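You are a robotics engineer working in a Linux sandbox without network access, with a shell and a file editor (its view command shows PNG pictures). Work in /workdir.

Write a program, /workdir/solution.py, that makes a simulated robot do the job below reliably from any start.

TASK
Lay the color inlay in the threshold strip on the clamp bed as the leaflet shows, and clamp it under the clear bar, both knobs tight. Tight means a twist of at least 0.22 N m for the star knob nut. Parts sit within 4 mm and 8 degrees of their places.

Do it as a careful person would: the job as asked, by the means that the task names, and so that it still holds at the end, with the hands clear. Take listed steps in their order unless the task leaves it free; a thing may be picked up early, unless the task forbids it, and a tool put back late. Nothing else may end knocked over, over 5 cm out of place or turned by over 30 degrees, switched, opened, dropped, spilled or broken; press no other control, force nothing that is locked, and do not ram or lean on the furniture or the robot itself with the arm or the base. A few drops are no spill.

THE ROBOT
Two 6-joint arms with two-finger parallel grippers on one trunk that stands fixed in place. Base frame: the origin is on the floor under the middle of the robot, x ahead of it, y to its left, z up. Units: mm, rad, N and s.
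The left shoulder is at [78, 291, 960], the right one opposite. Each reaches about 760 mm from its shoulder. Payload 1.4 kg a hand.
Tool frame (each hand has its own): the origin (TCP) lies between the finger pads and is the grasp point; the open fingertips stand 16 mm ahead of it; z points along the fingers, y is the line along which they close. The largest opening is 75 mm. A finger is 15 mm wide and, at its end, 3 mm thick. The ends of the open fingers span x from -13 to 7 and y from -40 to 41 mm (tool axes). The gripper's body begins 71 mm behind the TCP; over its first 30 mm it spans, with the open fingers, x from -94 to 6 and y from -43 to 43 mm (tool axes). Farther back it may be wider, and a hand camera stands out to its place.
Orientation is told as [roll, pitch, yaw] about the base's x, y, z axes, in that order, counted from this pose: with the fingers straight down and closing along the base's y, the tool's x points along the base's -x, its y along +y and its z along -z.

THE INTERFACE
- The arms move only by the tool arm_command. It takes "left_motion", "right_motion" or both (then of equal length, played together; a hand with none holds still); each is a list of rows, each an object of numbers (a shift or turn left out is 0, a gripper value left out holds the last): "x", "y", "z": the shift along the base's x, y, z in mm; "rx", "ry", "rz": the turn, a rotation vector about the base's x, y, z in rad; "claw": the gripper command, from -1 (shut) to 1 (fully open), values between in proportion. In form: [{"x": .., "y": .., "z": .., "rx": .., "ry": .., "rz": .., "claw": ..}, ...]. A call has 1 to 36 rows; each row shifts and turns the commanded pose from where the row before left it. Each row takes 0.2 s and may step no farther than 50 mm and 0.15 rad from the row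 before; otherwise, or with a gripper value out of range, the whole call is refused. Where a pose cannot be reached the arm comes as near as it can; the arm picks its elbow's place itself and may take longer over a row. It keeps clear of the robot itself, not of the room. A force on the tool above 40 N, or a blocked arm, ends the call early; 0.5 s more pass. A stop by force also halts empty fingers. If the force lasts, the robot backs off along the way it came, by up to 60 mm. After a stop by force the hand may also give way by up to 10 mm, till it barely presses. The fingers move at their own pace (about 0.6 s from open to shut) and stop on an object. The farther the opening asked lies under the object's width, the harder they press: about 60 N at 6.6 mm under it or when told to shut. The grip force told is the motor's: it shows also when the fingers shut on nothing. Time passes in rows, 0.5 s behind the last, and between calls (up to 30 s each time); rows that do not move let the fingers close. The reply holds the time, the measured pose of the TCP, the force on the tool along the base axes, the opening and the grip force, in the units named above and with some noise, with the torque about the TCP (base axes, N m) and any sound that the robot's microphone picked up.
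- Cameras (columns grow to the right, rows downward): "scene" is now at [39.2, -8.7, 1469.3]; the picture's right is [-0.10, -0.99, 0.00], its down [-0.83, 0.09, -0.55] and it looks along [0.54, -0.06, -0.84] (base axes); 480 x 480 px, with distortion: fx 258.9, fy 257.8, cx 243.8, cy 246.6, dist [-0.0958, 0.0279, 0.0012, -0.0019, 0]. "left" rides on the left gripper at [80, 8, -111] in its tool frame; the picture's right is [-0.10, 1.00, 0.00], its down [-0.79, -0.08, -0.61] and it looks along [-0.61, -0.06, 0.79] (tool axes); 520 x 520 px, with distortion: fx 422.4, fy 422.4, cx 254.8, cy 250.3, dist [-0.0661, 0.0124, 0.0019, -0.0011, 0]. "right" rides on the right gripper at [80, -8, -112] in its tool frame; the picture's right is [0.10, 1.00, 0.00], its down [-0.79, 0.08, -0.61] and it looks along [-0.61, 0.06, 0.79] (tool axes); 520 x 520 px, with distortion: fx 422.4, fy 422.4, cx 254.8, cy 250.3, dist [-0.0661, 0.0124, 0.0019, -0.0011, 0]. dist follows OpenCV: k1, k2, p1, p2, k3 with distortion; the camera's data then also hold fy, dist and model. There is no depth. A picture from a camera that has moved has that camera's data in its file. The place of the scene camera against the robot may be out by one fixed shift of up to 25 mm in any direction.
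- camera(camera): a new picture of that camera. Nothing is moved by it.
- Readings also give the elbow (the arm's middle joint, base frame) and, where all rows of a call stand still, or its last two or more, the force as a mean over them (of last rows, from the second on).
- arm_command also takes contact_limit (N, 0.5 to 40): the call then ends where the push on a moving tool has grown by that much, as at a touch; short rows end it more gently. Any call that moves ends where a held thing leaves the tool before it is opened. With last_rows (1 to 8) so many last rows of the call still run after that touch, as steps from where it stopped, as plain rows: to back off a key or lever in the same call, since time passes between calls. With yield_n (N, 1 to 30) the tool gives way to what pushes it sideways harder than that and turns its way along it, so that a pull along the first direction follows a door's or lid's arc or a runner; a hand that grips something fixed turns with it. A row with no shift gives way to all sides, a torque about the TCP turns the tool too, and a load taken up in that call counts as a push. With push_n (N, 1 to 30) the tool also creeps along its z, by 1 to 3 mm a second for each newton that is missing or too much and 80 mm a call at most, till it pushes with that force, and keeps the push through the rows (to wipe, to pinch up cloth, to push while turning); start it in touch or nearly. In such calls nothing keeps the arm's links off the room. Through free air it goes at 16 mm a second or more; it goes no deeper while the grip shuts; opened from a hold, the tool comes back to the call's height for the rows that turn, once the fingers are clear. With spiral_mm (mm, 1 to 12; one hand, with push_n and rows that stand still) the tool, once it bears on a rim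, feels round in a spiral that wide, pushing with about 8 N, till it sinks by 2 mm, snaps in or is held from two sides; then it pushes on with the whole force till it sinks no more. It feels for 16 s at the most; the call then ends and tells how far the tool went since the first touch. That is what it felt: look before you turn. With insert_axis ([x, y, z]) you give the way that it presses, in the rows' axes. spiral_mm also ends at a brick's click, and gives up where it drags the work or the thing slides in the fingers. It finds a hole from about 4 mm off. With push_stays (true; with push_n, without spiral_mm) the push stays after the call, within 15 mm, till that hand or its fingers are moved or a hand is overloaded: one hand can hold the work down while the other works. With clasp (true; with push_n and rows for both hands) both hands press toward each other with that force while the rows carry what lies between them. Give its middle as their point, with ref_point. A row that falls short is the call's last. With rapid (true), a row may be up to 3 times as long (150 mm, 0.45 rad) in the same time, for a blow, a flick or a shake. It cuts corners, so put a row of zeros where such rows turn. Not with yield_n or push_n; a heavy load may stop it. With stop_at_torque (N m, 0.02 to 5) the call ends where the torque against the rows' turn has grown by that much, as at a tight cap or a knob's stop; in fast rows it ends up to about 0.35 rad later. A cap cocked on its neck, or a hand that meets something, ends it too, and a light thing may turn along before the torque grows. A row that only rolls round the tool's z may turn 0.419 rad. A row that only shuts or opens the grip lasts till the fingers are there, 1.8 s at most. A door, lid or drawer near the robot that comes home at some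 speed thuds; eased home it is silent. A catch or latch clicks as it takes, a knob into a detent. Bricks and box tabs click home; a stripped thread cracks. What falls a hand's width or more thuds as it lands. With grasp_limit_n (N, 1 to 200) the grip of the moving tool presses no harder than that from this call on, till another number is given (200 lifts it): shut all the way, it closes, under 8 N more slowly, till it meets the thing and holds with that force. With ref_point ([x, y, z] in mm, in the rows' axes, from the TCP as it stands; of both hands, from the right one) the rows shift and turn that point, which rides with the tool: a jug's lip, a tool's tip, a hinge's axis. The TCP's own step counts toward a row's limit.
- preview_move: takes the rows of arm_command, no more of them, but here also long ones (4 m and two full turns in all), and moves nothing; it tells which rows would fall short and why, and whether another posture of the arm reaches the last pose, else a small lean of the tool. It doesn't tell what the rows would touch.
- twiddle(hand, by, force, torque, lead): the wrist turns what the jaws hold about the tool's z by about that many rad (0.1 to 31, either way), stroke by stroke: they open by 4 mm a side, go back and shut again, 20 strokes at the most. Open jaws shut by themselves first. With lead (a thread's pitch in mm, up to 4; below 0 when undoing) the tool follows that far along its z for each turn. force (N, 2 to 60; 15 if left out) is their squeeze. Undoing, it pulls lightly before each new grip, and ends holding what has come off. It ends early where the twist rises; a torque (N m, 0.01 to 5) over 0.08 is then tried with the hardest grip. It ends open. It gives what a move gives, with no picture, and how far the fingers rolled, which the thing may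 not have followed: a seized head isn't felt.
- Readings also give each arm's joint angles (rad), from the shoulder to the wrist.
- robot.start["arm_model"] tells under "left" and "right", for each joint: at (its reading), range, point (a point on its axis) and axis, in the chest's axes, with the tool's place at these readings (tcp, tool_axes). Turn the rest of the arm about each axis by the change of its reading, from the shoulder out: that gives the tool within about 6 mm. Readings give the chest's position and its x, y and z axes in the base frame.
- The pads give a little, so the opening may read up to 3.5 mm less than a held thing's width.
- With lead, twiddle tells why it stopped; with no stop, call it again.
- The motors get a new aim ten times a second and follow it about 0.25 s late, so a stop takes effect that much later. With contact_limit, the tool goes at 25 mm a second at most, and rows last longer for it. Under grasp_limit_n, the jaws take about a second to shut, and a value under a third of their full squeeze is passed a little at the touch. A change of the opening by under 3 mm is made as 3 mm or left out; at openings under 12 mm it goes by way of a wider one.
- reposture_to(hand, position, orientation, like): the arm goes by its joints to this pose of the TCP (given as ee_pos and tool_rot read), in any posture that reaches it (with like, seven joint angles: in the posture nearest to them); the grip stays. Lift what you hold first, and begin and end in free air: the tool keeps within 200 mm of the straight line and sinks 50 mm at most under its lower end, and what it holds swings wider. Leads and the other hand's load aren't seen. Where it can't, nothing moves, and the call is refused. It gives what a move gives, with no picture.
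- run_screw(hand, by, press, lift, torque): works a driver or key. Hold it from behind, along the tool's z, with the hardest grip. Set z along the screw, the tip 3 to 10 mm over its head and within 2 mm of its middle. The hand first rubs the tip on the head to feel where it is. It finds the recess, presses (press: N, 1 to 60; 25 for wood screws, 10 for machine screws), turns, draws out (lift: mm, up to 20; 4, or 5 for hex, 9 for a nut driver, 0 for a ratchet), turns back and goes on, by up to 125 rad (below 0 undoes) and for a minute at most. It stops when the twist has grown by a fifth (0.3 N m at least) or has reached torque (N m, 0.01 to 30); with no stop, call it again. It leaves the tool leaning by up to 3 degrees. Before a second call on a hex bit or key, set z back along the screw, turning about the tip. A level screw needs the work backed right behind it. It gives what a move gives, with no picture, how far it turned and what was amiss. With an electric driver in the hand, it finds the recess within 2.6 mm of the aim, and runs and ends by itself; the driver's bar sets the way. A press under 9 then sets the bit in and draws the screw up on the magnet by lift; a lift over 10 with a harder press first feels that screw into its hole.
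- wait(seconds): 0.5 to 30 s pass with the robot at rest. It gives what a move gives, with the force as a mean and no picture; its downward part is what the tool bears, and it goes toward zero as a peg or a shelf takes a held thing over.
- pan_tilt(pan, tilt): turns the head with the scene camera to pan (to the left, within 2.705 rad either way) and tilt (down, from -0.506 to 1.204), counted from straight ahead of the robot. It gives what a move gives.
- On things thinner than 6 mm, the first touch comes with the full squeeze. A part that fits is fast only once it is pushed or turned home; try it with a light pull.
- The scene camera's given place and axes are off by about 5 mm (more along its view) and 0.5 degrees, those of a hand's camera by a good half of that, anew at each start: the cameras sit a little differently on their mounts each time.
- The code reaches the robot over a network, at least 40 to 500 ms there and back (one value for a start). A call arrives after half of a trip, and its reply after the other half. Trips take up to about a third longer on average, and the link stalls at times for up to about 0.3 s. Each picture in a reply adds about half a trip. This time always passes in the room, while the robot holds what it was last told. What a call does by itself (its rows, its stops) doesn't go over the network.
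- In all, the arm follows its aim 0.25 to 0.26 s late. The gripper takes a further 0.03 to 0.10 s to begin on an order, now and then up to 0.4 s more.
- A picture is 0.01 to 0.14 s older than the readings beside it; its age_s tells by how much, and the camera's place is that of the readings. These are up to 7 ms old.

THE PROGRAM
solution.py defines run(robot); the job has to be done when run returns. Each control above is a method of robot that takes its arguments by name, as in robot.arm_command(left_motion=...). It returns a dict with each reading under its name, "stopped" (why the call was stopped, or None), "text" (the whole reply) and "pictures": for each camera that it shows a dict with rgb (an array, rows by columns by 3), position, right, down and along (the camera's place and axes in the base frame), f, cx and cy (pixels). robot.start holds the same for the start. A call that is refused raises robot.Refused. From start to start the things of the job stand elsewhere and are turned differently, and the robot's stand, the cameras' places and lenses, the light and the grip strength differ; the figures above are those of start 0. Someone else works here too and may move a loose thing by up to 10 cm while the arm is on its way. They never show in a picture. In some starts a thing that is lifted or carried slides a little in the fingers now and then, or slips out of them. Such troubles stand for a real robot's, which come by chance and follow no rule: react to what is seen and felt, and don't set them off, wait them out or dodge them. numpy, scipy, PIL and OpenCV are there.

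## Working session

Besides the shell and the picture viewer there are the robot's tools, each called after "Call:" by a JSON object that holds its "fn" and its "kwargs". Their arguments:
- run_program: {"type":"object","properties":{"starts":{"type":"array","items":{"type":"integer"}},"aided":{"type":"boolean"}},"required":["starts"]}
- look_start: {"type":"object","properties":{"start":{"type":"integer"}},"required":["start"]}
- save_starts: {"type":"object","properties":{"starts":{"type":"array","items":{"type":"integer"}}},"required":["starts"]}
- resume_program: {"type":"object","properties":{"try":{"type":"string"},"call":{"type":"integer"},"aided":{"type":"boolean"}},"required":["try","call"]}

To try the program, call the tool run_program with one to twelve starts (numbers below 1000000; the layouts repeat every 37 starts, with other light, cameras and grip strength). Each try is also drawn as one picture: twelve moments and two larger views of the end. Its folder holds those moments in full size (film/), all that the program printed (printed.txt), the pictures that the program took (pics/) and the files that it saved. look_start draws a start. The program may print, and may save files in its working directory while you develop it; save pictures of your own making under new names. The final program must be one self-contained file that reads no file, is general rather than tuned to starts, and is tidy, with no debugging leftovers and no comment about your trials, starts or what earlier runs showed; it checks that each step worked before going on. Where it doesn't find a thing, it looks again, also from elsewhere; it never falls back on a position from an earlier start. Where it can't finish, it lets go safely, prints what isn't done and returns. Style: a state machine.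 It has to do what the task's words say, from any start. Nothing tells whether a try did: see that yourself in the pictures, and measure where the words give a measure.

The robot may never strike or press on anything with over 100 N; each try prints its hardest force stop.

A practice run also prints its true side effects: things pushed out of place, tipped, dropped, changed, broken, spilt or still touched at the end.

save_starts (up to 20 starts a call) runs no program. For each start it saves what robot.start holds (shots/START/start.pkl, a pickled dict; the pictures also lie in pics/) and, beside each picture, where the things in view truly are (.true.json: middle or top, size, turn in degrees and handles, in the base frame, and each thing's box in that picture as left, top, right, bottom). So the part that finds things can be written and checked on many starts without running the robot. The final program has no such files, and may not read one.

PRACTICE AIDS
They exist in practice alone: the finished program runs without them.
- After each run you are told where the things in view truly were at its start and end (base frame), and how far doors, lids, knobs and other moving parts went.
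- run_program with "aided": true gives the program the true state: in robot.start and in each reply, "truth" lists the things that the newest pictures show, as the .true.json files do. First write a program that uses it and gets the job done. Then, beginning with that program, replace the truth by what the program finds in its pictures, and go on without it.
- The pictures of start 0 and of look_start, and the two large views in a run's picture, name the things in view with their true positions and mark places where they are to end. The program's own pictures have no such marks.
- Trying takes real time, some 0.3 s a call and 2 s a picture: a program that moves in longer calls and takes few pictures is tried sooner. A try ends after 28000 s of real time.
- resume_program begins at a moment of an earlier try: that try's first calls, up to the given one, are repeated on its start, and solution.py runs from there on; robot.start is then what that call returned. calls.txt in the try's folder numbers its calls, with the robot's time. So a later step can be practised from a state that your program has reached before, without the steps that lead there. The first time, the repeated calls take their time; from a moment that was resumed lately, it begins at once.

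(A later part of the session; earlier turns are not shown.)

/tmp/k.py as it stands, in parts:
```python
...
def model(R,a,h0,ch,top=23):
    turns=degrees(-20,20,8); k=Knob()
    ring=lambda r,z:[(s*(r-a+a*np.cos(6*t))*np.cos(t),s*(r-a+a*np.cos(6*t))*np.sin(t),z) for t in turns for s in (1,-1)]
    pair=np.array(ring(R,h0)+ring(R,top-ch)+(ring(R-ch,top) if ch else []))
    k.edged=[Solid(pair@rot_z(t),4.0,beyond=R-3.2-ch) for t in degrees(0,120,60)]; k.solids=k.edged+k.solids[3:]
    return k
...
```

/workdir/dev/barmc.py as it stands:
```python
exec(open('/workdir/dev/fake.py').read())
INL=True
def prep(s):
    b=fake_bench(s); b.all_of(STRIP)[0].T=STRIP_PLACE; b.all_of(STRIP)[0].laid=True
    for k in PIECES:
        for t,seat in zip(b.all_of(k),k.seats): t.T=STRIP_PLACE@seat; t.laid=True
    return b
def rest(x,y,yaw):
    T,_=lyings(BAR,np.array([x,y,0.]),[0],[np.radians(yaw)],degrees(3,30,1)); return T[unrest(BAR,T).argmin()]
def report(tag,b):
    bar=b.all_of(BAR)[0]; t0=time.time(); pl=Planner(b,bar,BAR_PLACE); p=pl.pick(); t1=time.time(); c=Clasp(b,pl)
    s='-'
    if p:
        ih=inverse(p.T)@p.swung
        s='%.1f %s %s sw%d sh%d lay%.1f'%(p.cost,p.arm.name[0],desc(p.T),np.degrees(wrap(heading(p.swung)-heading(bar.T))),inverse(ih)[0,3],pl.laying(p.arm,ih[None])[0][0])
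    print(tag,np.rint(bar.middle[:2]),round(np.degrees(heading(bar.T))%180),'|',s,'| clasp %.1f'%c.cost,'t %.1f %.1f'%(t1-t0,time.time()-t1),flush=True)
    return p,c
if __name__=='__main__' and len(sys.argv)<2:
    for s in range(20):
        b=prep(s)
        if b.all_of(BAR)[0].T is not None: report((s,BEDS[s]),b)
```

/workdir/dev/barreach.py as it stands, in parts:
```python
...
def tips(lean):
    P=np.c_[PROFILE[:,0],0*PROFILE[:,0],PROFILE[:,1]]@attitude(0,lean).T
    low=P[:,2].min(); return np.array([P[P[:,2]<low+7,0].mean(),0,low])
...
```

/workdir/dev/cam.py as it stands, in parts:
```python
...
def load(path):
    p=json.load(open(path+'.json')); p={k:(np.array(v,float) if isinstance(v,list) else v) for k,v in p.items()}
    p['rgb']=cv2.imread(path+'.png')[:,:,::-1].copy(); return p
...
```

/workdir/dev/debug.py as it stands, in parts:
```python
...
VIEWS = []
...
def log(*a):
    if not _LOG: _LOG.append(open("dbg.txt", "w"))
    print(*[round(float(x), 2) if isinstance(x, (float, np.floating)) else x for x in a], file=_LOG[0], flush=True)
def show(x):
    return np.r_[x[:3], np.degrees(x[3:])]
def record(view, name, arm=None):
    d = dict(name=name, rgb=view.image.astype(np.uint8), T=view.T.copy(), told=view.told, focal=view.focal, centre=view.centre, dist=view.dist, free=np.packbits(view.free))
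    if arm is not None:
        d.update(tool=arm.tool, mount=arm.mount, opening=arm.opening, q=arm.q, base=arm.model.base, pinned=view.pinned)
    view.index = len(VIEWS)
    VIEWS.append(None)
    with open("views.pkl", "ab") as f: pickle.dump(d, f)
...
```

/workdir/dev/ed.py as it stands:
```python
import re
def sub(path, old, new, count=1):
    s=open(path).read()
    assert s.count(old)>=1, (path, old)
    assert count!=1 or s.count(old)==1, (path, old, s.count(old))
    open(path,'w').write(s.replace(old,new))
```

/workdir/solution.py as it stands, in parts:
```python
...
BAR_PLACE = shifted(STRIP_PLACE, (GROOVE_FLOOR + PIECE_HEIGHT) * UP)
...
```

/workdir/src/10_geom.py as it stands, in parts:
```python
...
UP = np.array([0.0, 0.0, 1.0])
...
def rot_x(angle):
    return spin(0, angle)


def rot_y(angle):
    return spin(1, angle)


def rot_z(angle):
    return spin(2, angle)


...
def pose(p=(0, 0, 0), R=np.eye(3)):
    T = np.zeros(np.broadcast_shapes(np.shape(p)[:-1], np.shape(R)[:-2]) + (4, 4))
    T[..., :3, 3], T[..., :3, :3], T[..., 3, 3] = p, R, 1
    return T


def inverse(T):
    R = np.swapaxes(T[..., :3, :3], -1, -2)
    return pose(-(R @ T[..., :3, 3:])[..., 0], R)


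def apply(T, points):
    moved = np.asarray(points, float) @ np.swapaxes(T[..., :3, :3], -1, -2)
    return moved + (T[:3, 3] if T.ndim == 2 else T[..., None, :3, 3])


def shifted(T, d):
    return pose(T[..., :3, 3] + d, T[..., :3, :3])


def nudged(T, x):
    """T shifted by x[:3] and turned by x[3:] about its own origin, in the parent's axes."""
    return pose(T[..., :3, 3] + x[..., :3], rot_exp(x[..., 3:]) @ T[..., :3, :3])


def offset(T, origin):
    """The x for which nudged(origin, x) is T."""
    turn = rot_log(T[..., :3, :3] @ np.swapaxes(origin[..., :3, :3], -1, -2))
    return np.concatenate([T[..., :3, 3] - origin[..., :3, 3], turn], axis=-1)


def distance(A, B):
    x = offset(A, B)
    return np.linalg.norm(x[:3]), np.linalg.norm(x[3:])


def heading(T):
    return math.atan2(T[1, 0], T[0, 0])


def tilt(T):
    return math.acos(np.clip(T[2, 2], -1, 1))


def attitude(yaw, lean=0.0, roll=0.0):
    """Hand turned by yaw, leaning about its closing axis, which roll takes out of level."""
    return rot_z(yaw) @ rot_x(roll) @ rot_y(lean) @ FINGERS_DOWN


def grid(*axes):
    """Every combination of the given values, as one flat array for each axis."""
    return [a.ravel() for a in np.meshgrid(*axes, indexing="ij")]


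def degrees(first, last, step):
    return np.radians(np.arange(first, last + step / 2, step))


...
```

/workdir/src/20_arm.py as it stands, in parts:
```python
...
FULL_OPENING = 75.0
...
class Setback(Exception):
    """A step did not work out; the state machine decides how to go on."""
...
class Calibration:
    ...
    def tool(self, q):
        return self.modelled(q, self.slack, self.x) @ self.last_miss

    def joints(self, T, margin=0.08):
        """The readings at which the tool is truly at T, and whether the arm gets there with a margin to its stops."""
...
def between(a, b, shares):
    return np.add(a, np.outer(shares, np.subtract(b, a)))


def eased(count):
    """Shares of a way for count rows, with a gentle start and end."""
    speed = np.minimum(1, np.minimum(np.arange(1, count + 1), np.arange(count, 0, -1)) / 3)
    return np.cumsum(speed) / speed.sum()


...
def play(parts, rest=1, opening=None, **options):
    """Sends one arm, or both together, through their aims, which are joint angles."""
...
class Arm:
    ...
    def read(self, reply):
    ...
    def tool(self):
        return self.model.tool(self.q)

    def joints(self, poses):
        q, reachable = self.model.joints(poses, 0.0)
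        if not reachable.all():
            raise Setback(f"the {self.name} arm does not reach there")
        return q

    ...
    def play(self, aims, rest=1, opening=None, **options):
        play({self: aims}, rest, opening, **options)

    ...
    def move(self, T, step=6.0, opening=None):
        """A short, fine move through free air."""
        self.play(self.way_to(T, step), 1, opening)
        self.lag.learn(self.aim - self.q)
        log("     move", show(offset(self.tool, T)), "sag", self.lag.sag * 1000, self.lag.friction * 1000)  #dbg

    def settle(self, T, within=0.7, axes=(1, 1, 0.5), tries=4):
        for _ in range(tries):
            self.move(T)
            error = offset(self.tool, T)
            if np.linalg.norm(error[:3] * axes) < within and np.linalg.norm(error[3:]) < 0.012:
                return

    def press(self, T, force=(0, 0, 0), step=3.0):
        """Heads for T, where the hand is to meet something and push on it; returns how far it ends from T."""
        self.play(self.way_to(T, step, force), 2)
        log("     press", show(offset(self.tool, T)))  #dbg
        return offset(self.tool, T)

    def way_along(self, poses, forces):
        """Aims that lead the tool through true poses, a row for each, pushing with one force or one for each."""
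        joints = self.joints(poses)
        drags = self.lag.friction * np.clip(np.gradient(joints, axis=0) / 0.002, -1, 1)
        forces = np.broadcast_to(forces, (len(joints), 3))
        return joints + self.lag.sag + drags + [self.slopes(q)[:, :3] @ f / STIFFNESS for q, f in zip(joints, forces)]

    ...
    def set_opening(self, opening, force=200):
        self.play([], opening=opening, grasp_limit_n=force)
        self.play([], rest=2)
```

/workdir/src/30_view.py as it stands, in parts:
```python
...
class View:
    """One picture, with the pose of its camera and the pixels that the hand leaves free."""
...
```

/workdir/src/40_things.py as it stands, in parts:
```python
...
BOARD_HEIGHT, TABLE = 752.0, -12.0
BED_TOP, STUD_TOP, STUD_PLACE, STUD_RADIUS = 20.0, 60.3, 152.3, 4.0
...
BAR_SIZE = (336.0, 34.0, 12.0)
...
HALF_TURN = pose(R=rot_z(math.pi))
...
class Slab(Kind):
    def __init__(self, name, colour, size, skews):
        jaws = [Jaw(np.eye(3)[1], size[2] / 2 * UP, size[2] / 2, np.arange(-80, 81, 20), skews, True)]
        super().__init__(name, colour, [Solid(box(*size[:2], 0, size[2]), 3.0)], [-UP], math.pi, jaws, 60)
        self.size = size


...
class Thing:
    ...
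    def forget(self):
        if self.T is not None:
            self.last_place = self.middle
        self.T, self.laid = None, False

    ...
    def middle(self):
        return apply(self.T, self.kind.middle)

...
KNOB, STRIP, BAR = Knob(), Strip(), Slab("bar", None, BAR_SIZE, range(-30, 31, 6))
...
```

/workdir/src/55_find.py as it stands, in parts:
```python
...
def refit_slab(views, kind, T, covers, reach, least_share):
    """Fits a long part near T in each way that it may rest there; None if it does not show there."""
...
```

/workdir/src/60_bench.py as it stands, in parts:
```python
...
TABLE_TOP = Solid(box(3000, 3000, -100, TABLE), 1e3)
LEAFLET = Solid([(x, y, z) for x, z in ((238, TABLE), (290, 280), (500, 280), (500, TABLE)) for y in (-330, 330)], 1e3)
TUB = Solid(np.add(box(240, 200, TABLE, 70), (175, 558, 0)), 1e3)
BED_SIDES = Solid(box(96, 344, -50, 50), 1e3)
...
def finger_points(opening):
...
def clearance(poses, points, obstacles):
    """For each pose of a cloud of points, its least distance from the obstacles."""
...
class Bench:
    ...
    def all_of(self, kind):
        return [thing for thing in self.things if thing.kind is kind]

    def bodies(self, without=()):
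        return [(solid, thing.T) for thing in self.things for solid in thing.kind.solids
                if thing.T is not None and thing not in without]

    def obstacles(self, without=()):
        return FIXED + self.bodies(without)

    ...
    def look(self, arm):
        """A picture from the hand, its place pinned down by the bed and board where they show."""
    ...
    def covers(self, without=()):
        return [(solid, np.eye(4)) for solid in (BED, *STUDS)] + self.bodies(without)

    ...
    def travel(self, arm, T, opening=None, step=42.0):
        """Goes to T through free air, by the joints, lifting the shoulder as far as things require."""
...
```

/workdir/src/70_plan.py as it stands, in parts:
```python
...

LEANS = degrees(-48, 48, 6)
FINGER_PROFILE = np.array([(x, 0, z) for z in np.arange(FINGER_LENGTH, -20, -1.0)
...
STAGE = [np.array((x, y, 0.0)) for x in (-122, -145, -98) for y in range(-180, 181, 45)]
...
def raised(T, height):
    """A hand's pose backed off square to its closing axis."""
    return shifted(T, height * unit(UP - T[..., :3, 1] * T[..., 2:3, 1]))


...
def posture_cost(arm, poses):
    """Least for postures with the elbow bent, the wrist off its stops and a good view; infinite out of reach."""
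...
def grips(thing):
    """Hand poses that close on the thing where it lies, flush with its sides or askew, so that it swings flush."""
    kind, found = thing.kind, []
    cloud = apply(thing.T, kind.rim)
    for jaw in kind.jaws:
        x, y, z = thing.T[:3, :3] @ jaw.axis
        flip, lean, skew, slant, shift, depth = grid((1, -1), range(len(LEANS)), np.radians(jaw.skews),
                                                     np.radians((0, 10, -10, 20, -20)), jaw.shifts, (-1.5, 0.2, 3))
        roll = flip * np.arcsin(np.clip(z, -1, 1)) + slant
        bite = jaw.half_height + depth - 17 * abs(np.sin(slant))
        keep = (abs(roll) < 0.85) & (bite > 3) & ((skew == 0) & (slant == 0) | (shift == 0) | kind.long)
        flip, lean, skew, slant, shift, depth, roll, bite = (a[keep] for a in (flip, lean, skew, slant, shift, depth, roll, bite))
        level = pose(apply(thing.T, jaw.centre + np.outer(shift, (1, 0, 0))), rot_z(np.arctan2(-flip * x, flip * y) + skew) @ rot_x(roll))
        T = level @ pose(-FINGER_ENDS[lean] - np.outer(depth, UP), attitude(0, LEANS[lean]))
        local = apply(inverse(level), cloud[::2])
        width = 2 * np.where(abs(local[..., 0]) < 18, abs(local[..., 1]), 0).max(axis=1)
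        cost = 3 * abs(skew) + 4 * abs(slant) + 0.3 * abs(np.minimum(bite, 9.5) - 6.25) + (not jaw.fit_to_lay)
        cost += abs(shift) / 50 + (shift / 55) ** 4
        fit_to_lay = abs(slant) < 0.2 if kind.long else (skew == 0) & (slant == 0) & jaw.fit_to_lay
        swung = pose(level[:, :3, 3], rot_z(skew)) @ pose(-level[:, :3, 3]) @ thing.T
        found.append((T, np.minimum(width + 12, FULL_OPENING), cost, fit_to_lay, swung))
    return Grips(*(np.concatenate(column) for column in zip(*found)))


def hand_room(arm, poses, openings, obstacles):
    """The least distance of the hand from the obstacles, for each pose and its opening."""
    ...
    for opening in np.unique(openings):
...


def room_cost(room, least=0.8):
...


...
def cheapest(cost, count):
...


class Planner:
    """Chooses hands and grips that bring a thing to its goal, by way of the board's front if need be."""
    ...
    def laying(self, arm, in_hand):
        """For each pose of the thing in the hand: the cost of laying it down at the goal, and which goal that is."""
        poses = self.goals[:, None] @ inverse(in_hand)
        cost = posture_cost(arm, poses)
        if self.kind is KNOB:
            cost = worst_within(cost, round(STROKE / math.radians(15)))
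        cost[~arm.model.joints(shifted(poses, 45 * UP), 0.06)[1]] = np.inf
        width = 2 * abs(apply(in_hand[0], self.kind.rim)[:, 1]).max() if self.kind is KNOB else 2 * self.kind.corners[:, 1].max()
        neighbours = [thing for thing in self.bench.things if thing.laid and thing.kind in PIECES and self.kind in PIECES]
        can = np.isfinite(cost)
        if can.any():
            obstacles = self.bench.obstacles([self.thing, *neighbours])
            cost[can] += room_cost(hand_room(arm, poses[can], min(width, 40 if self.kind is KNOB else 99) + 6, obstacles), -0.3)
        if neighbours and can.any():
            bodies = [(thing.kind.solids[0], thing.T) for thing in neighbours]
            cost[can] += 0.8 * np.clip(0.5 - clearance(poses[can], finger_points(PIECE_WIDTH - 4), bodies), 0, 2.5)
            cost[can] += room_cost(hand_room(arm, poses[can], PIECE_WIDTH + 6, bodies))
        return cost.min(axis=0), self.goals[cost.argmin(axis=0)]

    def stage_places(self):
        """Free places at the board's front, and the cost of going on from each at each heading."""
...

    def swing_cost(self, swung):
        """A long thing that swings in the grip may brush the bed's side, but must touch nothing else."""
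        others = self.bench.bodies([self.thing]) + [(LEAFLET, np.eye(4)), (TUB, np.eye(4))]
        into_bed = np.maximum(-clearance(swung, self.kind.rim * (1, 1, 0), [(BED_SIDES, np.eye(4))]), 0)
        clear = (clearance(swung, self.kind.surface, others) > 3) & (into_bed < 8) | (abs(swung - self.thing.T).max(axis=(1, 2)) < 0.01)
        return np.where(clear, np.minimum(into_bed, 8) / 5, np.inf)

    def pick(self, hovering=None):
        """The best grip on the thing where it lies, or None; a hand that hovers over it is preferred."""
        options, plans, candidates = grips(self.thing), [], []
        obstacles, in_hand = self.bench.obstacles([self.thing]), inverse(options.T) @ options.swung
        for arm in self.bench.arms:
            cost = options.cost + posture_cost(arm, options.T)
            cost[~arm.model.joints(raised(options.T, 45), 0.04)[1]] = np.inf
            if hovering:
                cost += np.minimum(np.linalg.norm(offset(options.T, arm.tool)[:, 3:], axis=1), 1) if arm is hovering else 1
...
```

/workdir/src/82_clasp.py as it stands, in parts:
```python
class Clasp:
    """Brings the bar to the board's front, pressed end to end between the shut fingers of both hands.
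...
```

```bash
cd /workdir; cat > /tmp/c1.py <<'E'
sys_argv=1
import sys; sys.argv.append('x')
exec(open('/workdir/dev/barmc.py').read())
for s in (0,2,4,7,10,13,14,18,9,12):
    b=prep(s); bar=b.all_of(BAR)[0]; pl=Planner(b,bar,BAR_PLACE); c=Clasp(b,pl)
    print(s,BEDS[s],c.place[:3,3],[np.rint(k.middle[:2]) for k in b.all_of(KNOB)])
    for arm in b.arms:
        yaw, lean, roll, low = grid(np.radians((0, 8, -8)), np.radians((0, 6, 12)), degrees(-65, 65, 2.5), (2.0, 4.5))
        R = attitude(yaw, lean, roll); tips = apply(pose(R=R), finger_points(0.0)); lowest = tips[..., 2].min(axis=1)
        touch = tips[..., 2] < (lowest + BAR_SIZE[2] - low)[:, None]
        at = [BAR_SIZE[0] / 2 - np.where(touch, tips[..., 0], 99).min(axis=1), -(tips[..., 1] * touch).sum(axis=1) / touch.sum(axis=1), low - lowest]
        holds = pose(R=rot_z(math.pi * (arm.side > 0))) @ pose(np.stack(at, axis=1), R)
        poses=c.way()[:,None]@holds; q,ok=arm.model.joints(poses)
        rr=lambda m: '%d..%d'%(np.degrees(roll[m].min()),np.degrees(roll[m].max())) if m.any() else '-'
        room=hand_room(arm,poses[0],0,b.obstacles([bar]))>0.8
        room2=hand_room(arm,poses[-1],0,b.obstacles([bar]))>0.8
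        print('   ',arm.name,[rr(m) for m in ok],'room',rr(room),rr(room&ok[0]),'place',rr(room2), q[-1][(yaw==0)&(lean==0)&(abs(abs(roll)-np.radians(55))<.01)&(low==2)].round(2).tolist())
E
python3 /tmp/c1.py
```

```text
0 (567, -70) [-145.  -45.    0.] [array([-134.,  242.]), array([  34., -215.])]
    left ['-65..-32', '-65..-32', '-65..-25', '-65..22', '-65..29'] room -62..37 -62..-32 place -65..59 [[0.74, 0.71, 2.48, -0.86, 2.15, 2.05], [0.37, 1.66, 0.24, 2.16, 1.27, 1.79]]
    right ['57..65', '57..65', '50..65', '-22..50', '-29..65'] room 12..65 57..65 place -65..65 [[-0.06, 1.67, 0.24, 2.19, 1.62, 1.53], [-0.15, 0.75, 2.79, -1.36, 1.45, 1.48]]
2 (517, 30) [-145.    0.    0.] [array([-95., 257.]), array([  -8., -230.])]
    left ['-65..-29', '-65..-29', '-65..-32', '-32..32', '-27..42'] room -59..7 -59..-29 place -65..59 [[0.3, 0.84, 2.95, -1.59, 1.82, 1.75], [0.11, 1.46, 0.7, 1.94, 1.48, 1.64]]
    right ['27..65', '27..65', '29..65', '-35..35', '-42..29'] room -7..59 27..59 place -65..65 [[0.24, 1.57, 0.47, 2.05, 1.37, 1.71], [0.59, 0.74, 2.85, -1.32, 2.04, 1.94]]
4 (417, -70) [-122.   90.    0.] [array([ -5., 243.]), array([  -4., -321.])]
    left ['-65..-20', '-65..-20', '-65..-14', '-17..45', '-7..57'] room -65..-12 -65..-20 place -65..65 [[0.6, 1.3, 3.15, -2.17, 2.05, 1.95], [0.16, 1.12, 1.42, 1.55, 1.44, 1.66]]
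    right ['52..65', '52..65', '47..65', '-45..20', '-57..12'] room -37..50 - place -50..65 [[0.26, 1.15, 1.37, 1.57, 1.36, 1.72], [0.84, 0.9, 3.08, -1.59, 2.23, 2.14]]
7 (567, -20) [-122.  -45.    0.] [array([ 50., 323.]), array([  12., -369.])]
    left ['-65..-37', '-65..-37', '-65..-29', '-65..25', '-65..29'] room -59..27 -59..-37 place -65..55 [[0.55, 0.72, 2.54, -1.0, 2.01, 1.91], [0.27, 1.66, 0.24, 2.18, 1.35, 1.73]]
    right ['57..65', '57..65', '47..65', '-22..52', '-29..62'] room 10..65 57..65 place -65..65 [[0.03, 1.67, 0.24, 2.19, 1.54, 1.59], [0.07, 0.74, 2.71, -1.26, 1.63, 1.61]]
10 (567, -20) [-122.    0.    0.] [array([ 34., 225.]), array([   1., -245.])]
    left ['-65..-27', '-65..-27', '-65..-20', '-52..22', '-65..29'] room -62..32 -62..-27 place -65..65 [[0.4, 0.72, 2.63, -1.13, 1.9, 1.81], [0.19, 1.67, 0.24, 2.19, 1.41, 1.68]]
    right ['59..65', '57..65', '50..65', '-22..50', '-29..62'] room 12..65 59..65 place -65..65 [[0.12, 1.67, 0.24, 2.19, 1.48, 1.64], [0.25, 0.73, 2.68, -1.21, 1.78, 1.72]]
13 (467, -120) [-122.    0.    0.] [array([-63., 373.]), array([-137., -442.])]
    left ['-65..-7', '-65..-10', '-65..-12', '-37..35', '-12..47'] room -65..22 -65..-7 place -65..65 [[0.96, 0.65, 2.65, -0.85, 2.31, 2.26], [0.44, 1.63, 0.32, 2.1, 1.21, 1.83]]
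    right ['-2..65', '-2..65', '0..65', '-32..32', '-42..27'] room -35..59 -2..59 place -65..65 [[-0.09, 1.3, 1.05, 1.76, 1.64, 1.52], [-0.26, 1.0, 3.05, -1.85, 1.36, 1.42]]
14 (467, -20) [-122.    0.    0.] [array([ 57., 237.]), array([-157., -283.])]
    left ['-65..-27', '-65..-27', '-65..-12', '-29..37', '-22..47'] room -65..0 -65..-27 place -65..65 [[0.63, 0.79, 2.95, -1.46, 2.07, 1.97], [0.23, 1.34, 0.95, 1.8, 1.38, 1.71]]
    right ['14..65', '14..65', '0..65', '-37..27', '-47..20'] room -12..65 14..65 place -65..65 [[0.14, 1.31, 1.02, 1.77, 1.45, 1.65], [0.42, 0.93, 3.02, -1.73, 1.91, 1.82]]
18 (467, 80) [-122.    0.    0.] [array([ 10., 286.]), array([-139., -381.])]
    left ['-65..2', '-65..2', '-65..5', '-27..35', '-22..45'] room -62..32 -62..2 place -65..65 [[0.02, 1.05, 3.06, -1.94, 1.58, 1.58], [0.01, 1.29, 1.06, 1.75, 1.57, 1.57]]
    right ['35..65', '35..65', '29..65', '-40..32', '-47..27'] room 17..65 35..65 place -65..65 [[0.36, 1.44, 0.73, 1.9, 1.28, 1.78], [0.86, 0.67, 2.79, -1.07, 2.24, 2.15]]
9 (567, -20) [-145.    0.    0.] [array([-129.,  263.]), array([-119., -229.])]
    left ['-', '-', '-65..-57', '-45..27', '-42..35'] room -65..-2 - place -65..65 [[0.44, 0.72, 2.71, -1.2, 1.93, 1.83], [0.2, 1.67, 0.24, 2.18, 1.41, 1.69]]
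    right ['25..65', '27..65', '17..65', '-27..45', '-35..42'] room -65..65 25..65 place -59..65 [[0.12, 1.67, 0.24, 2.19, 1.47, 1.64], [0.28, 0.74, 2.77, -1.31, 1.8, 1.73]]
12 (567, -70) [-122.  -90.    0.] [array([-105.,  289.]), array([ -46., -362.])]
    left ['-', '-', '-', '-65..14', '-65..20'] room -65..-17 - place -65..50 [[0.79, 0.76, 2.27, -0.68, 2.19, 2.09], [0.43, 1.66, 0.24, 2.16, 1.22, 1.83]]
    right ['22..65', '22..65', '14..65', '-17..65', '-25..65'] room -65..65 22..65 place -65..65 [[-0.15, 1.67, 0.24, 2.19, 1.69, 1.49], [-0.31, 0.73, 2.66, -1.18, 1.32, 1.39]]
```

```bash
cd /workdir; cat > src/82_clasp.py <<'E'


class Clasp:
    """Brings the bar to the board's front, pressed end to end between the shut fingers of both hands.

    It serves where the bar lies too far off for one hand to close across it. The hands lean far out
    to get there and come more upright on the way back, so the bar may land on an edge and settle.
    """

    FORCE, GAP, HIGH = 7.0, 9.0, STUD_TOP + 24

    def __init__(self, bench, planner):
        self.bench, self.bar = bench, planner.thing
        self.cost, options = np.inf, [self.holds_at_rest(arm) for arm in bench.arms]
        places = planner.stage_places()[:, 6] + abs(np.array(STAGE)[:, 1] - self.bar.middle[1] / 2) / 90
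        for place, roll in itertools.product(cheapest(places, 7), degrees(0, 48, 12)):
            landing = pose(STAGE[place] + (6 + 15 * math.sin(roll)) * UP, rot_y(roll) @ rot_z(math.pi / 2)) @ pose(-BAR.middle)
            costs = [cost + self.cost_along(arm, self.way(landing)[3:], holds, -1) for arm, (holds, cost) in zip(bench.arms, options)]
            cost = max(cost.min() for cost in costs) + 2 * roll + places[place] - places.min()
            if cost < self.cost:
                self.cost, self.landing = cost, landing
                self.holds = [holds[cost.argmin()] for (holds, _), cost in zip(options, costs)]
        log("clasp", self.cost, *([self.landing[:3, 3], np.degrees(tilt(self.landing)), [describe(h) for h in self.holds]] if np.isfinite(self.cost) else []))  #dbg

    def way(self, landing):
        """The bar's poses, with its x to the left: at rest, just lifted, high up, over the bed, high in front, landed."""
        start = self.bar.T if self.bar.T[1, 0] > 0 else self.bar.T @ HALF_TURN
        high, front = (shifted(T, (self.HIGH - T[2, 3]) * UP) for T in (pose(start[:3, 3], rot_z(heading(start))), landing))
        return np.array([start, shifted(start, 18 * UP), high, nudged(high, offset(front, high) / 2), front, landing])

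    def cost_along(self, arm, way, holds, low):
        """For each hold: the worst posture on the way, and how cramped it is at the way's low pose."""
        poses = way[:, None] @ holds
        cost = posture_cost(arm, poses).max(axis=0)
        if (can := np.isfinite(cost)).any():
            for gap in (0, self.GAP):
                cost[can] += room_cost(hand_room(arm, poses[low, can] @ pose((-gap, 0, 0)), 0, self.bench.obstacles([self.bar]))) / 4
        return cost

    def holds_at_rest(self, arm):
        """The best poses, in the bar's frame, for a hand to lay its fingers' edges against its end; and their costs."""
        yaw, lean, roll, low = grid(np.radians((0, 8, -8)), np.radians((0, 6, 12)), degrees(-65, 65, 2.5), (2.0, 4.5))
        R = attitude(yaw, lean, roll)
        tips = apply(pose(R=R), finger_points(0.0))
        lowest = tips[..., 2].min(axis=1)
        touch = tips[..., 2] < (lowest + BAR_SIZE[2] - low)[:, None]
        at = [BAR_SIZE[0] / 2 - np.where(touch, tips[..., 0], 99).min(axis=1),
              -(tips[..., 1] * touch).sum(axis=1) / touch.sum(axis=1), low - lowest]
        holds = pose(R=rot_z(math.pi * (arm.side > 0))) @ pose(np.stack(at, axis=1), R)
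        cost = self.cost_along(arm, self.way(np.eye(4))[:3], holds, 0) + 12 * (abs(yaw) + lean) + 0.3 * low
        best = np.argsort(cost)[:60]
        return holds[best], cost[best]

    def beside(self, T, hold, height):
        return raised(T @ hold @ pose((-self.GAP, 0, 0)), height)

    def lead(self, start, end, forces=(FORCE, FORCE), gaps=(0, 0)):
        """Leads both hands with the bar from one pose to another, while their force and their gap to its ends change.

        Returns the bar's middle, and whether the hands are as far apart as the bar is long.
        """
        shares = np.r_[0, eased(max(10, int(distance(end, start)[0] / 9)))]
        poses = nudged(start, np.outer(shares, offset(end, start)))
        force, gap = between(*np.transpose([forces, gaps]), shares).T
        parts = {}
        for arm, hold in zip(self.bench.arms, self.holds):
            inward = arm.side * poses[:, :3, 0]
            parts[arm] = arm.way_along(shifted(poses @ hold, -gap[:, None] * inward), force[:, None] * inward)
        play(parts, 2)
        left, right = (apply(arm.tool @ inverse(hold), BAR.middle) for arm, hold in zip(self.bench.arms, self.holds))
        log("  clasp", *[show(offset(arm.tool, end @ hold)) for arm, hold in zip(self.bench.arms, self.holds)])  #dbg
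        return (left + right) / 2, (left - right) @ end[:3, 0] > -15

    def fetch(self):
        bench, bar = self.bench, self.bar
        for arm, hold in zip(bench.arms, self.holds):
            bench.travel(arm, self.beside(self.way(self.landing)[0], hold, 60), FULL_OPENING)
        T = refit_slab([bench.look(arm) for arm in bench.arms], BAR, bar.T, bench.covers([bar]), 14, 0.45)
        if T is None:
            bar.forget()
            raise Setback("the bar is not where it was")
        bar.T = T
        way = self.way(self.landing)
        for arm, hold in zip(bench.arms, self.holds):
            arm.set_opening(0, 30)
            arm.settle(self.beside(way[0], hold, 22), 2.0)
            arm.press(self.beside(way[0], hold, 0))
        bar.forget()
        self.lead(way[0], way[0], (0, self.FORCE), (self.GAP, 0))
        for start, end in zip(way, way[1:]):
            bar.last_place, held = self.lead(start, end)
            [peek(bench, arm) for arm in bench.arms]  #dbg
            if not held:
                break
        self.lead(end, end, (self.FORCE, 0), (0, self.GAP))
        for arm, hold in zip(bench.arms, self.holds):
            arm.move(self.beside(end, hold, 50), 8, FULL_OPENING)
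        if not held:
            raise Setback("the bar slipped from between the hands")
E
cat >> dev/debug.py <<'E'
PEEK=[False]
def peek(bench, arm):
    if not PEEK[0]: return
    r=bench.robot.camera(camera=arm.name); v=View(r["pictures"][arm.name]); v.T=arm.tool@arm.mount; v.pinned=False; record(v,arm.name,arm)
    log("  peek",len(VIEWS)-1,[(t["centre"],t["yaw"],t["tilt"]) for t in r.get("truth",[]) if "bar" in t["name"]])
E
cat >> dev/lib.py <<'E'
def describe(T):
    y=T[:3,1]; yaw=np.arctan2(-y[0],y[1]); roll=np.arcsin(y[2]); z=(rot_z(yaw)@rot_x(roll)).T@T[:3,2]
    return 'y%d l%d r%d'%tuple(np.rint(np.degrees([yaw,np.arctan2(-z[0],-z[2]),roll])))
E
cat > /tmp/e4.py <<'E'
exec(open('/workdir/dev/ed.py').read())
sub('/workdir/src/40_things.py',"np.arange(-80, 81, 20)","np.arange(-120, 121, 20)")
P='/workdir/src/70_plan.py'
sub(P,"cost += abs(shift) / 50 + (shift / 55) ** 4","cost += abs(shift) / 50 + (shift / 70) ** 4")
sub(P,"        cost[~arm.model.joints(shifted(poses, 45 * UP), 0.06)[1]] = np.inf\n","        cost[~arm.model.joints(shifted(poses, 45 * UP), 0.06)[1] | (abs(inverse(in_hand)[:, 0, 3]) > 92)] = np.inf\n")
sub('/workdir/dev/barmc.py',"'| clasp %.1f'%c.cost,","'| clasp %.1f'%c.cost,*([c.landing[:2,3],round(np.degrees(tilt(c.landing))),[describe(h) for h in c.holds]] if c.cost<99 else []),")
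E
python3 /tmp/e4.py; python3 dev/barmc.py
```

```text
(0, (567, -70)) [154. -32.] 106 | - | clasp 9.4 [-148.5  -45. ] 36 ['y-8 l0 r-53', 'y172 l0 r65'] t 2.3 2.9
(1, (517, -20)) [130. -34.] 96 | 10.7 r y66 l-48 r0 sw-29 sh-27 lay2.8 | clasp 2.4 [-146.2    0. ] 12 ['y0 l0 r-25', 'y180 l0 r30'] t 5.4 2.4
(2, (517, 30)) [193. -78.] 90 | - | clasp 3.2 [-147.4    0. ] 24 ['y0 l0 r-40', 'y180 l0 r40'] t 2.2 3.5
(3, (517, -20)) [100.   0.] 90 | 5.1 r y-96 l30 r10 sw-5 sh22 lay0.6 | clasp 1.6 [-146.2    0. ] 12 ['y0 l0 r-22', 'y180 l0 r20'] t 5.8 2.7
(4, (417, -70)) [161. 141.] 72 | 6.9 r y72 l-36 r-3 sw0 sh-48 lay1.9 | clasp inf t 7.3 1.2
(5, (517, 80)) [100.   0.] 90 | 3.9 l y96 l30 r-10 sw5 sh-2 lay0.3 | clasp 2.4 [-122.  -45.] 0 ['y0 l0 r-18', 'y180 l0 r25'] t 3.3 4.3
(6, (567, 30)) [118. -34.] 85 | - | clasp 2.5 [-123.2    0. ] 12 ['y0 l0 r-38', 'y180 l0 r30'] t 2.4 3.1
(7, (567, -20)) [162. -65.] 103 | - | clasp 8.5 [-125.5  -45. ] 36 ['y-8 l0 r-48', 'y172 l0 r65'] t 2.2 2.8
(8, (467, -20)) [ 168. -116.] 89 | - | clasp 3.5 [-124.4    0. ] 24 ['y0 l0 r-35', 'y180 l0 r22'] t 2.7 3.8
(9, (567, -20)) [ 136. -160.] 76 | 19.9 r y64 l-48 r-8 sw-12 sh68 lay3.1 | clasp inf t 3.8 2.2
(10, (567, -20)) [159.  14.] 105 | - | clasp 10.1 [-125.5    0. ] 36 ['y0 l0 r-42', 'y172 l0 r65'] t 2.0 2.9
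(11, (517, 80)) [ 96. 109.] 85 | 2.8 l y109 l24 r0 sw23 sh22 lay0.2 | clasp 5.5 [-122.   45.] 0 ['y0 l0 r-22', 'y-172 l6 r30'] t 3.0 3.7
(12, (567, -70)) [ 143. -162.] 70 | - | clasp inf t 2.4 3.0
(13, (467, -120)) [130.  10.] 86 | 1.6 r y-100 l30 r0 sw-5 sh2 lay0.3 | clasp 3.6 [-126.5   45. ] 48 ['y0 l0 r-28', 'y180 l0 r25'] t 3.5 4.0
(14, (467, -20)) [145.  -2.] 85 | 8.4 r y67 l-48 r7 sw-18 sh-28 lay2.9 | clasp 2.5 [-124.4    0. ] 24 ['y0 l0 r-35', 'y180 l0 r28'] t 5.9 2.4
(15, (517, 30)) [100.   0.] 90 | 5.5 l y96 l24 r-10 sw5 sh-62 lay0.2 | clasp 1.7 [-146.2    0. ] 12 ['y0 l0 r-20', 'y180 l0 r22'] t 6.2 3.0
(16, (567, -70)) [100.   0.] 90 | - | clasp 2.7 [-124.4    0. ] 24 ['y0 l0 r-35', 'y180 l0 r30'] t 2.9 3.7
(17, (517, 30)) [100.   0.] 90 | 5.5 l y96 l24 r-10 sw5 sh-62 lay0.2 | clasp 1.6 [-122.    0.] 0 ['y0 l0 r-20', 'y180 l0 r22'] t 5.8 2.9
(18, (467, 80)) [167.  -2.] 106 | 5.6 l y100 l36 r-3 sw-5 sh-59 lay0.4 | clasp 4.2 [-126.5  -45. ] 48 ['y0 l0 r-25', 'y180 l0 r42'] t 5.2 2.4
(19, (517, -70)) [128. -17.] 89 | 7.8 r y65 l-48 r0 sw-24 sh-27 lay2.8 | clasp 2.8 [-146.2   45. ] 12 ['y0 l0 r-30', 'y180 l0 r25'] t 5.2 2.8
```

```bash
cd /workdir; python3 - <<'E'
import json,glob,collections
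c=collections.Counter()
for f in glob.glob('shots/*/pics/000_scene.true.json'):
    for t in json.load(open(f))['things']: c[t['name']]+=1
print(c)
E
cat > /tmp/e5.py <<'E'
exec(open('/workdir/dev/ed.py').read())
P='/workdir/src/70_plan.py'
sub(P,"LEANS = degrees(-48, 48, 6)","LEANS = degrees(-54, 48, 6)")
s=open(P).read(); i=s.index("    def swing_cost"); j=s.index("    def pick(")
s=s[:i]+'''    def swing_cost(self, swung):
        """A long thing that swings in the grip may brush the bed's side or the leaflet's foot, but nothing loose."""
        cost = np.where(clearance(swung, self.kind.surface, self.bench.bodies([self.thing])) > 3, 0, np.inf)
        for solid, most in ((BED_SIDES, 8), (LEAFLET, 30)):
            depth = np.maximum(-clearance(swung, self.kind.rim, [(solid, np.eye(4))]), 0)
            cost += np.where(depth < most, depth / 5, np.inf)
        return np.where(abs(swung - self.thing.T).max(axis=(1, 2)) < 0.01, 0, cost)

'''+s[j:]
open(P,'w').write(s)
sub('/workdir/src/60_bench.py',"((238, TABLE), (290, 280), (500, 280), (500, TABLE))","((229, -60), (290, 280), (500, 280), (500, -60))")
E
python3 /tmp/e5.py; cat > /tmp/mc.py <<'E'
import sys; part=int(sys.argv[1])
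exec(open('/workdir/dev/barmc.py').read())
rng=np.random.default_rng(part)
if part==0:
    for s in (8,9,12): report((s,BEDS[s]),prep(s))
for n in range(32):
    s=int(rng.choice([0,6,7,9,10,12,16,1,2,5,11,19,8,14,4])); b=prep(s); bar=b.all_of(BAR)[0]
    while True:
        x,y,yaw=rng.uniform(96,190),rng.uniform(-165,145),rng.uniform(70,110)
        T=rest(x,y,yaw); P=apply(T,BAR.corners)
        if P[:,0].max()<225 and BEDS[s][0]+x<735 and clearance(T[None],BAR.surface,[(BED_SIDES,np.eye(4))]+b.bodies([bar]))[0]>10: break
    bar.T=T; report((s,BEDS[s]),b)
E
(python3 /tmp/mc.py 0 > /tmp/mc0.txt &) ; python3 /tmp/mc.py 1 > /tmp/mc1.txt; sleep 25; head -3 /tmp/mc0.txt; cat /tmp/mc0.txt /tmp/mc1.txt | awk -F'|' '{a=$2+0; if ($2 ~ /^ - $/) a=99; split($3,c," "); b=(c[2]=="inf")?99:c[2]+0; n++; if (a>9 && b>7) print} END{print n}' | cut -c1-150
```

```text
Counter({'brown inlay piece': 40, 'pink inlay piece': 40, 'star knob nut': 40, 'black inlay piece': 39, 'blue inlay piece': 38, 'green inlay piece': 38, 'grooved threshold strip': 20, 'clear pressure bar': 20, 'inlay clamp bed': 16, 'inlay parts board': 16, 'folded crew t-shirt': 3})
(8, (467, -20)) [ 168. -116.] 89 | - | clasp 3.5 [-124.4    0. ] 24 ['y0 l0 r-35', 'y180 l0 r22'] t 3.5 4.0
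(9, (567, -20)) [ 136. -160.] 76 | 19.1 r y46 l-48 r2 sw-29 sh8 lay3.1 | clasp inf t 4.5 2.5
(12, (567, -70)) [ 143. -162.] 70 | 17.3 r y-116 l36 r12 sw-5 sh-79 lay0.5 | clasp inf t 4.4 1.9
(9, (567, -20)) [ 136. -160.] 76 | 19.1 r y46 l-48 r2 sw-29 sh8 lay3.1 | clasp inf t 4.5 2.5
(12, (567, -70)) [ 143. -162.] 70 | 17.3 r y-116 l36 r12 sw-5 sh-79 lay0.5 | clasp inf t 4.4 1.9
(5, (517, 80)) [172. 118.] 94 | - | clasp 7.4 [-124.4    0. ] 24 ['y0 l0 r-33', 'y-172 l0 r55'] t 3.2 3.5
(10, (567, -20)) [163. 124.] 75 | - | clasp 11.2 [-125.5   90. ] 36 ['y8 l0 r-65', 'y-172 l0 r48'] t 2.6 2.4
(10, (567, -20)) [147. -28.] 107 | 30.4 l y-73 l-48 r11 sw0 sh128 layinf | clasp 8.9 [-125.5  -45. ] 36 ['y-8 l0 r-38', 'y172 l0 r65'] t 4.1 2.1
(1, (517, -20)) [ 164. -160.] 100 | - | clasp 7.1 [-124.4  -90. ] 24 ['y-8 l6 r-48', 'y180 l0 r50'] t 2.5 2.7
(0, (567, -70)) [144. 123.] 73 | - | clasp 9.5 [-126.5    0. ] 48 ['y0 l0 r-65', 'y-172 l0 r38'] t 2.6 2.6
(12, (567, -70)) [115. -84.] 100 | - | clasp 7.8 [-122.  -45.] 0 ['y-8 l12 r-30', 'y180 l0 r42'] t 2.8 2.8
(16, (567, -70)) [ 145. -129.] 95 | - | clasp 13.4 [-123.2  -45. ] 12 ['y-8 l0 r-65', 'y180 l0 r58'] t 2.4 2.7
(16, (567, -70)) [154. 119.] 72 | - | clasp 12.3 [-125.5   90. ] 36 ['y8 l0 r-65', 'y-172 l0 r42'] t 2.5 2.7
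(16, (567, -70)) [ 167. -119.] 103 | - | clasp 12.8 [-148.5  -45. ] 36 ['y-8 l6 r-58', 'y172 l0 r65'] t 2.2 2.1
(5, (517, 80)) [160.  79.] 78 | - | clasp 7.5 [-124.4   45. ] 24 ['y0 l0 r-50', 'y-172 l12 r42'] t 2.5 2.5
(9, (567, -20)) [136.  18.] 71 | 18.1 r y65 l-48 r-11 sw-6 sh-88 lay3.1 | clasp 9.3 [-124.4    0. ] 24 ['y8 l0 r-65', 'y-172 l0 r33'] t 4.1 2.4
(11, (517, 80)) [159. 120.] 103 | 14.9 l y-53 l-48 r1 sw23 sh-31 lay3.0 | clasp 13.5 [-126.5    0. ] 48 ['y0 l0 r-30', 'y-172 l0 r65'] t 5.4 1.8
(16, (567, -70)) [158. -89.] 101 | - | clasp 8.1 [-148.5  -45. ] 36 ['y-8 l6 r-55', 'y172 l0 r63'] t 2.5 2.9
(6, (567, 30)) [157. -31.] 105 | - | clasp 9.9 [-126.5    0. ] 48 ['y0 l0 r-38', 'y180 l0 r65'] t 2.3 2.5
(6, (567, 30)) [152. 119.] 97 | - | clasp inf t 2.4 2.2
66
```

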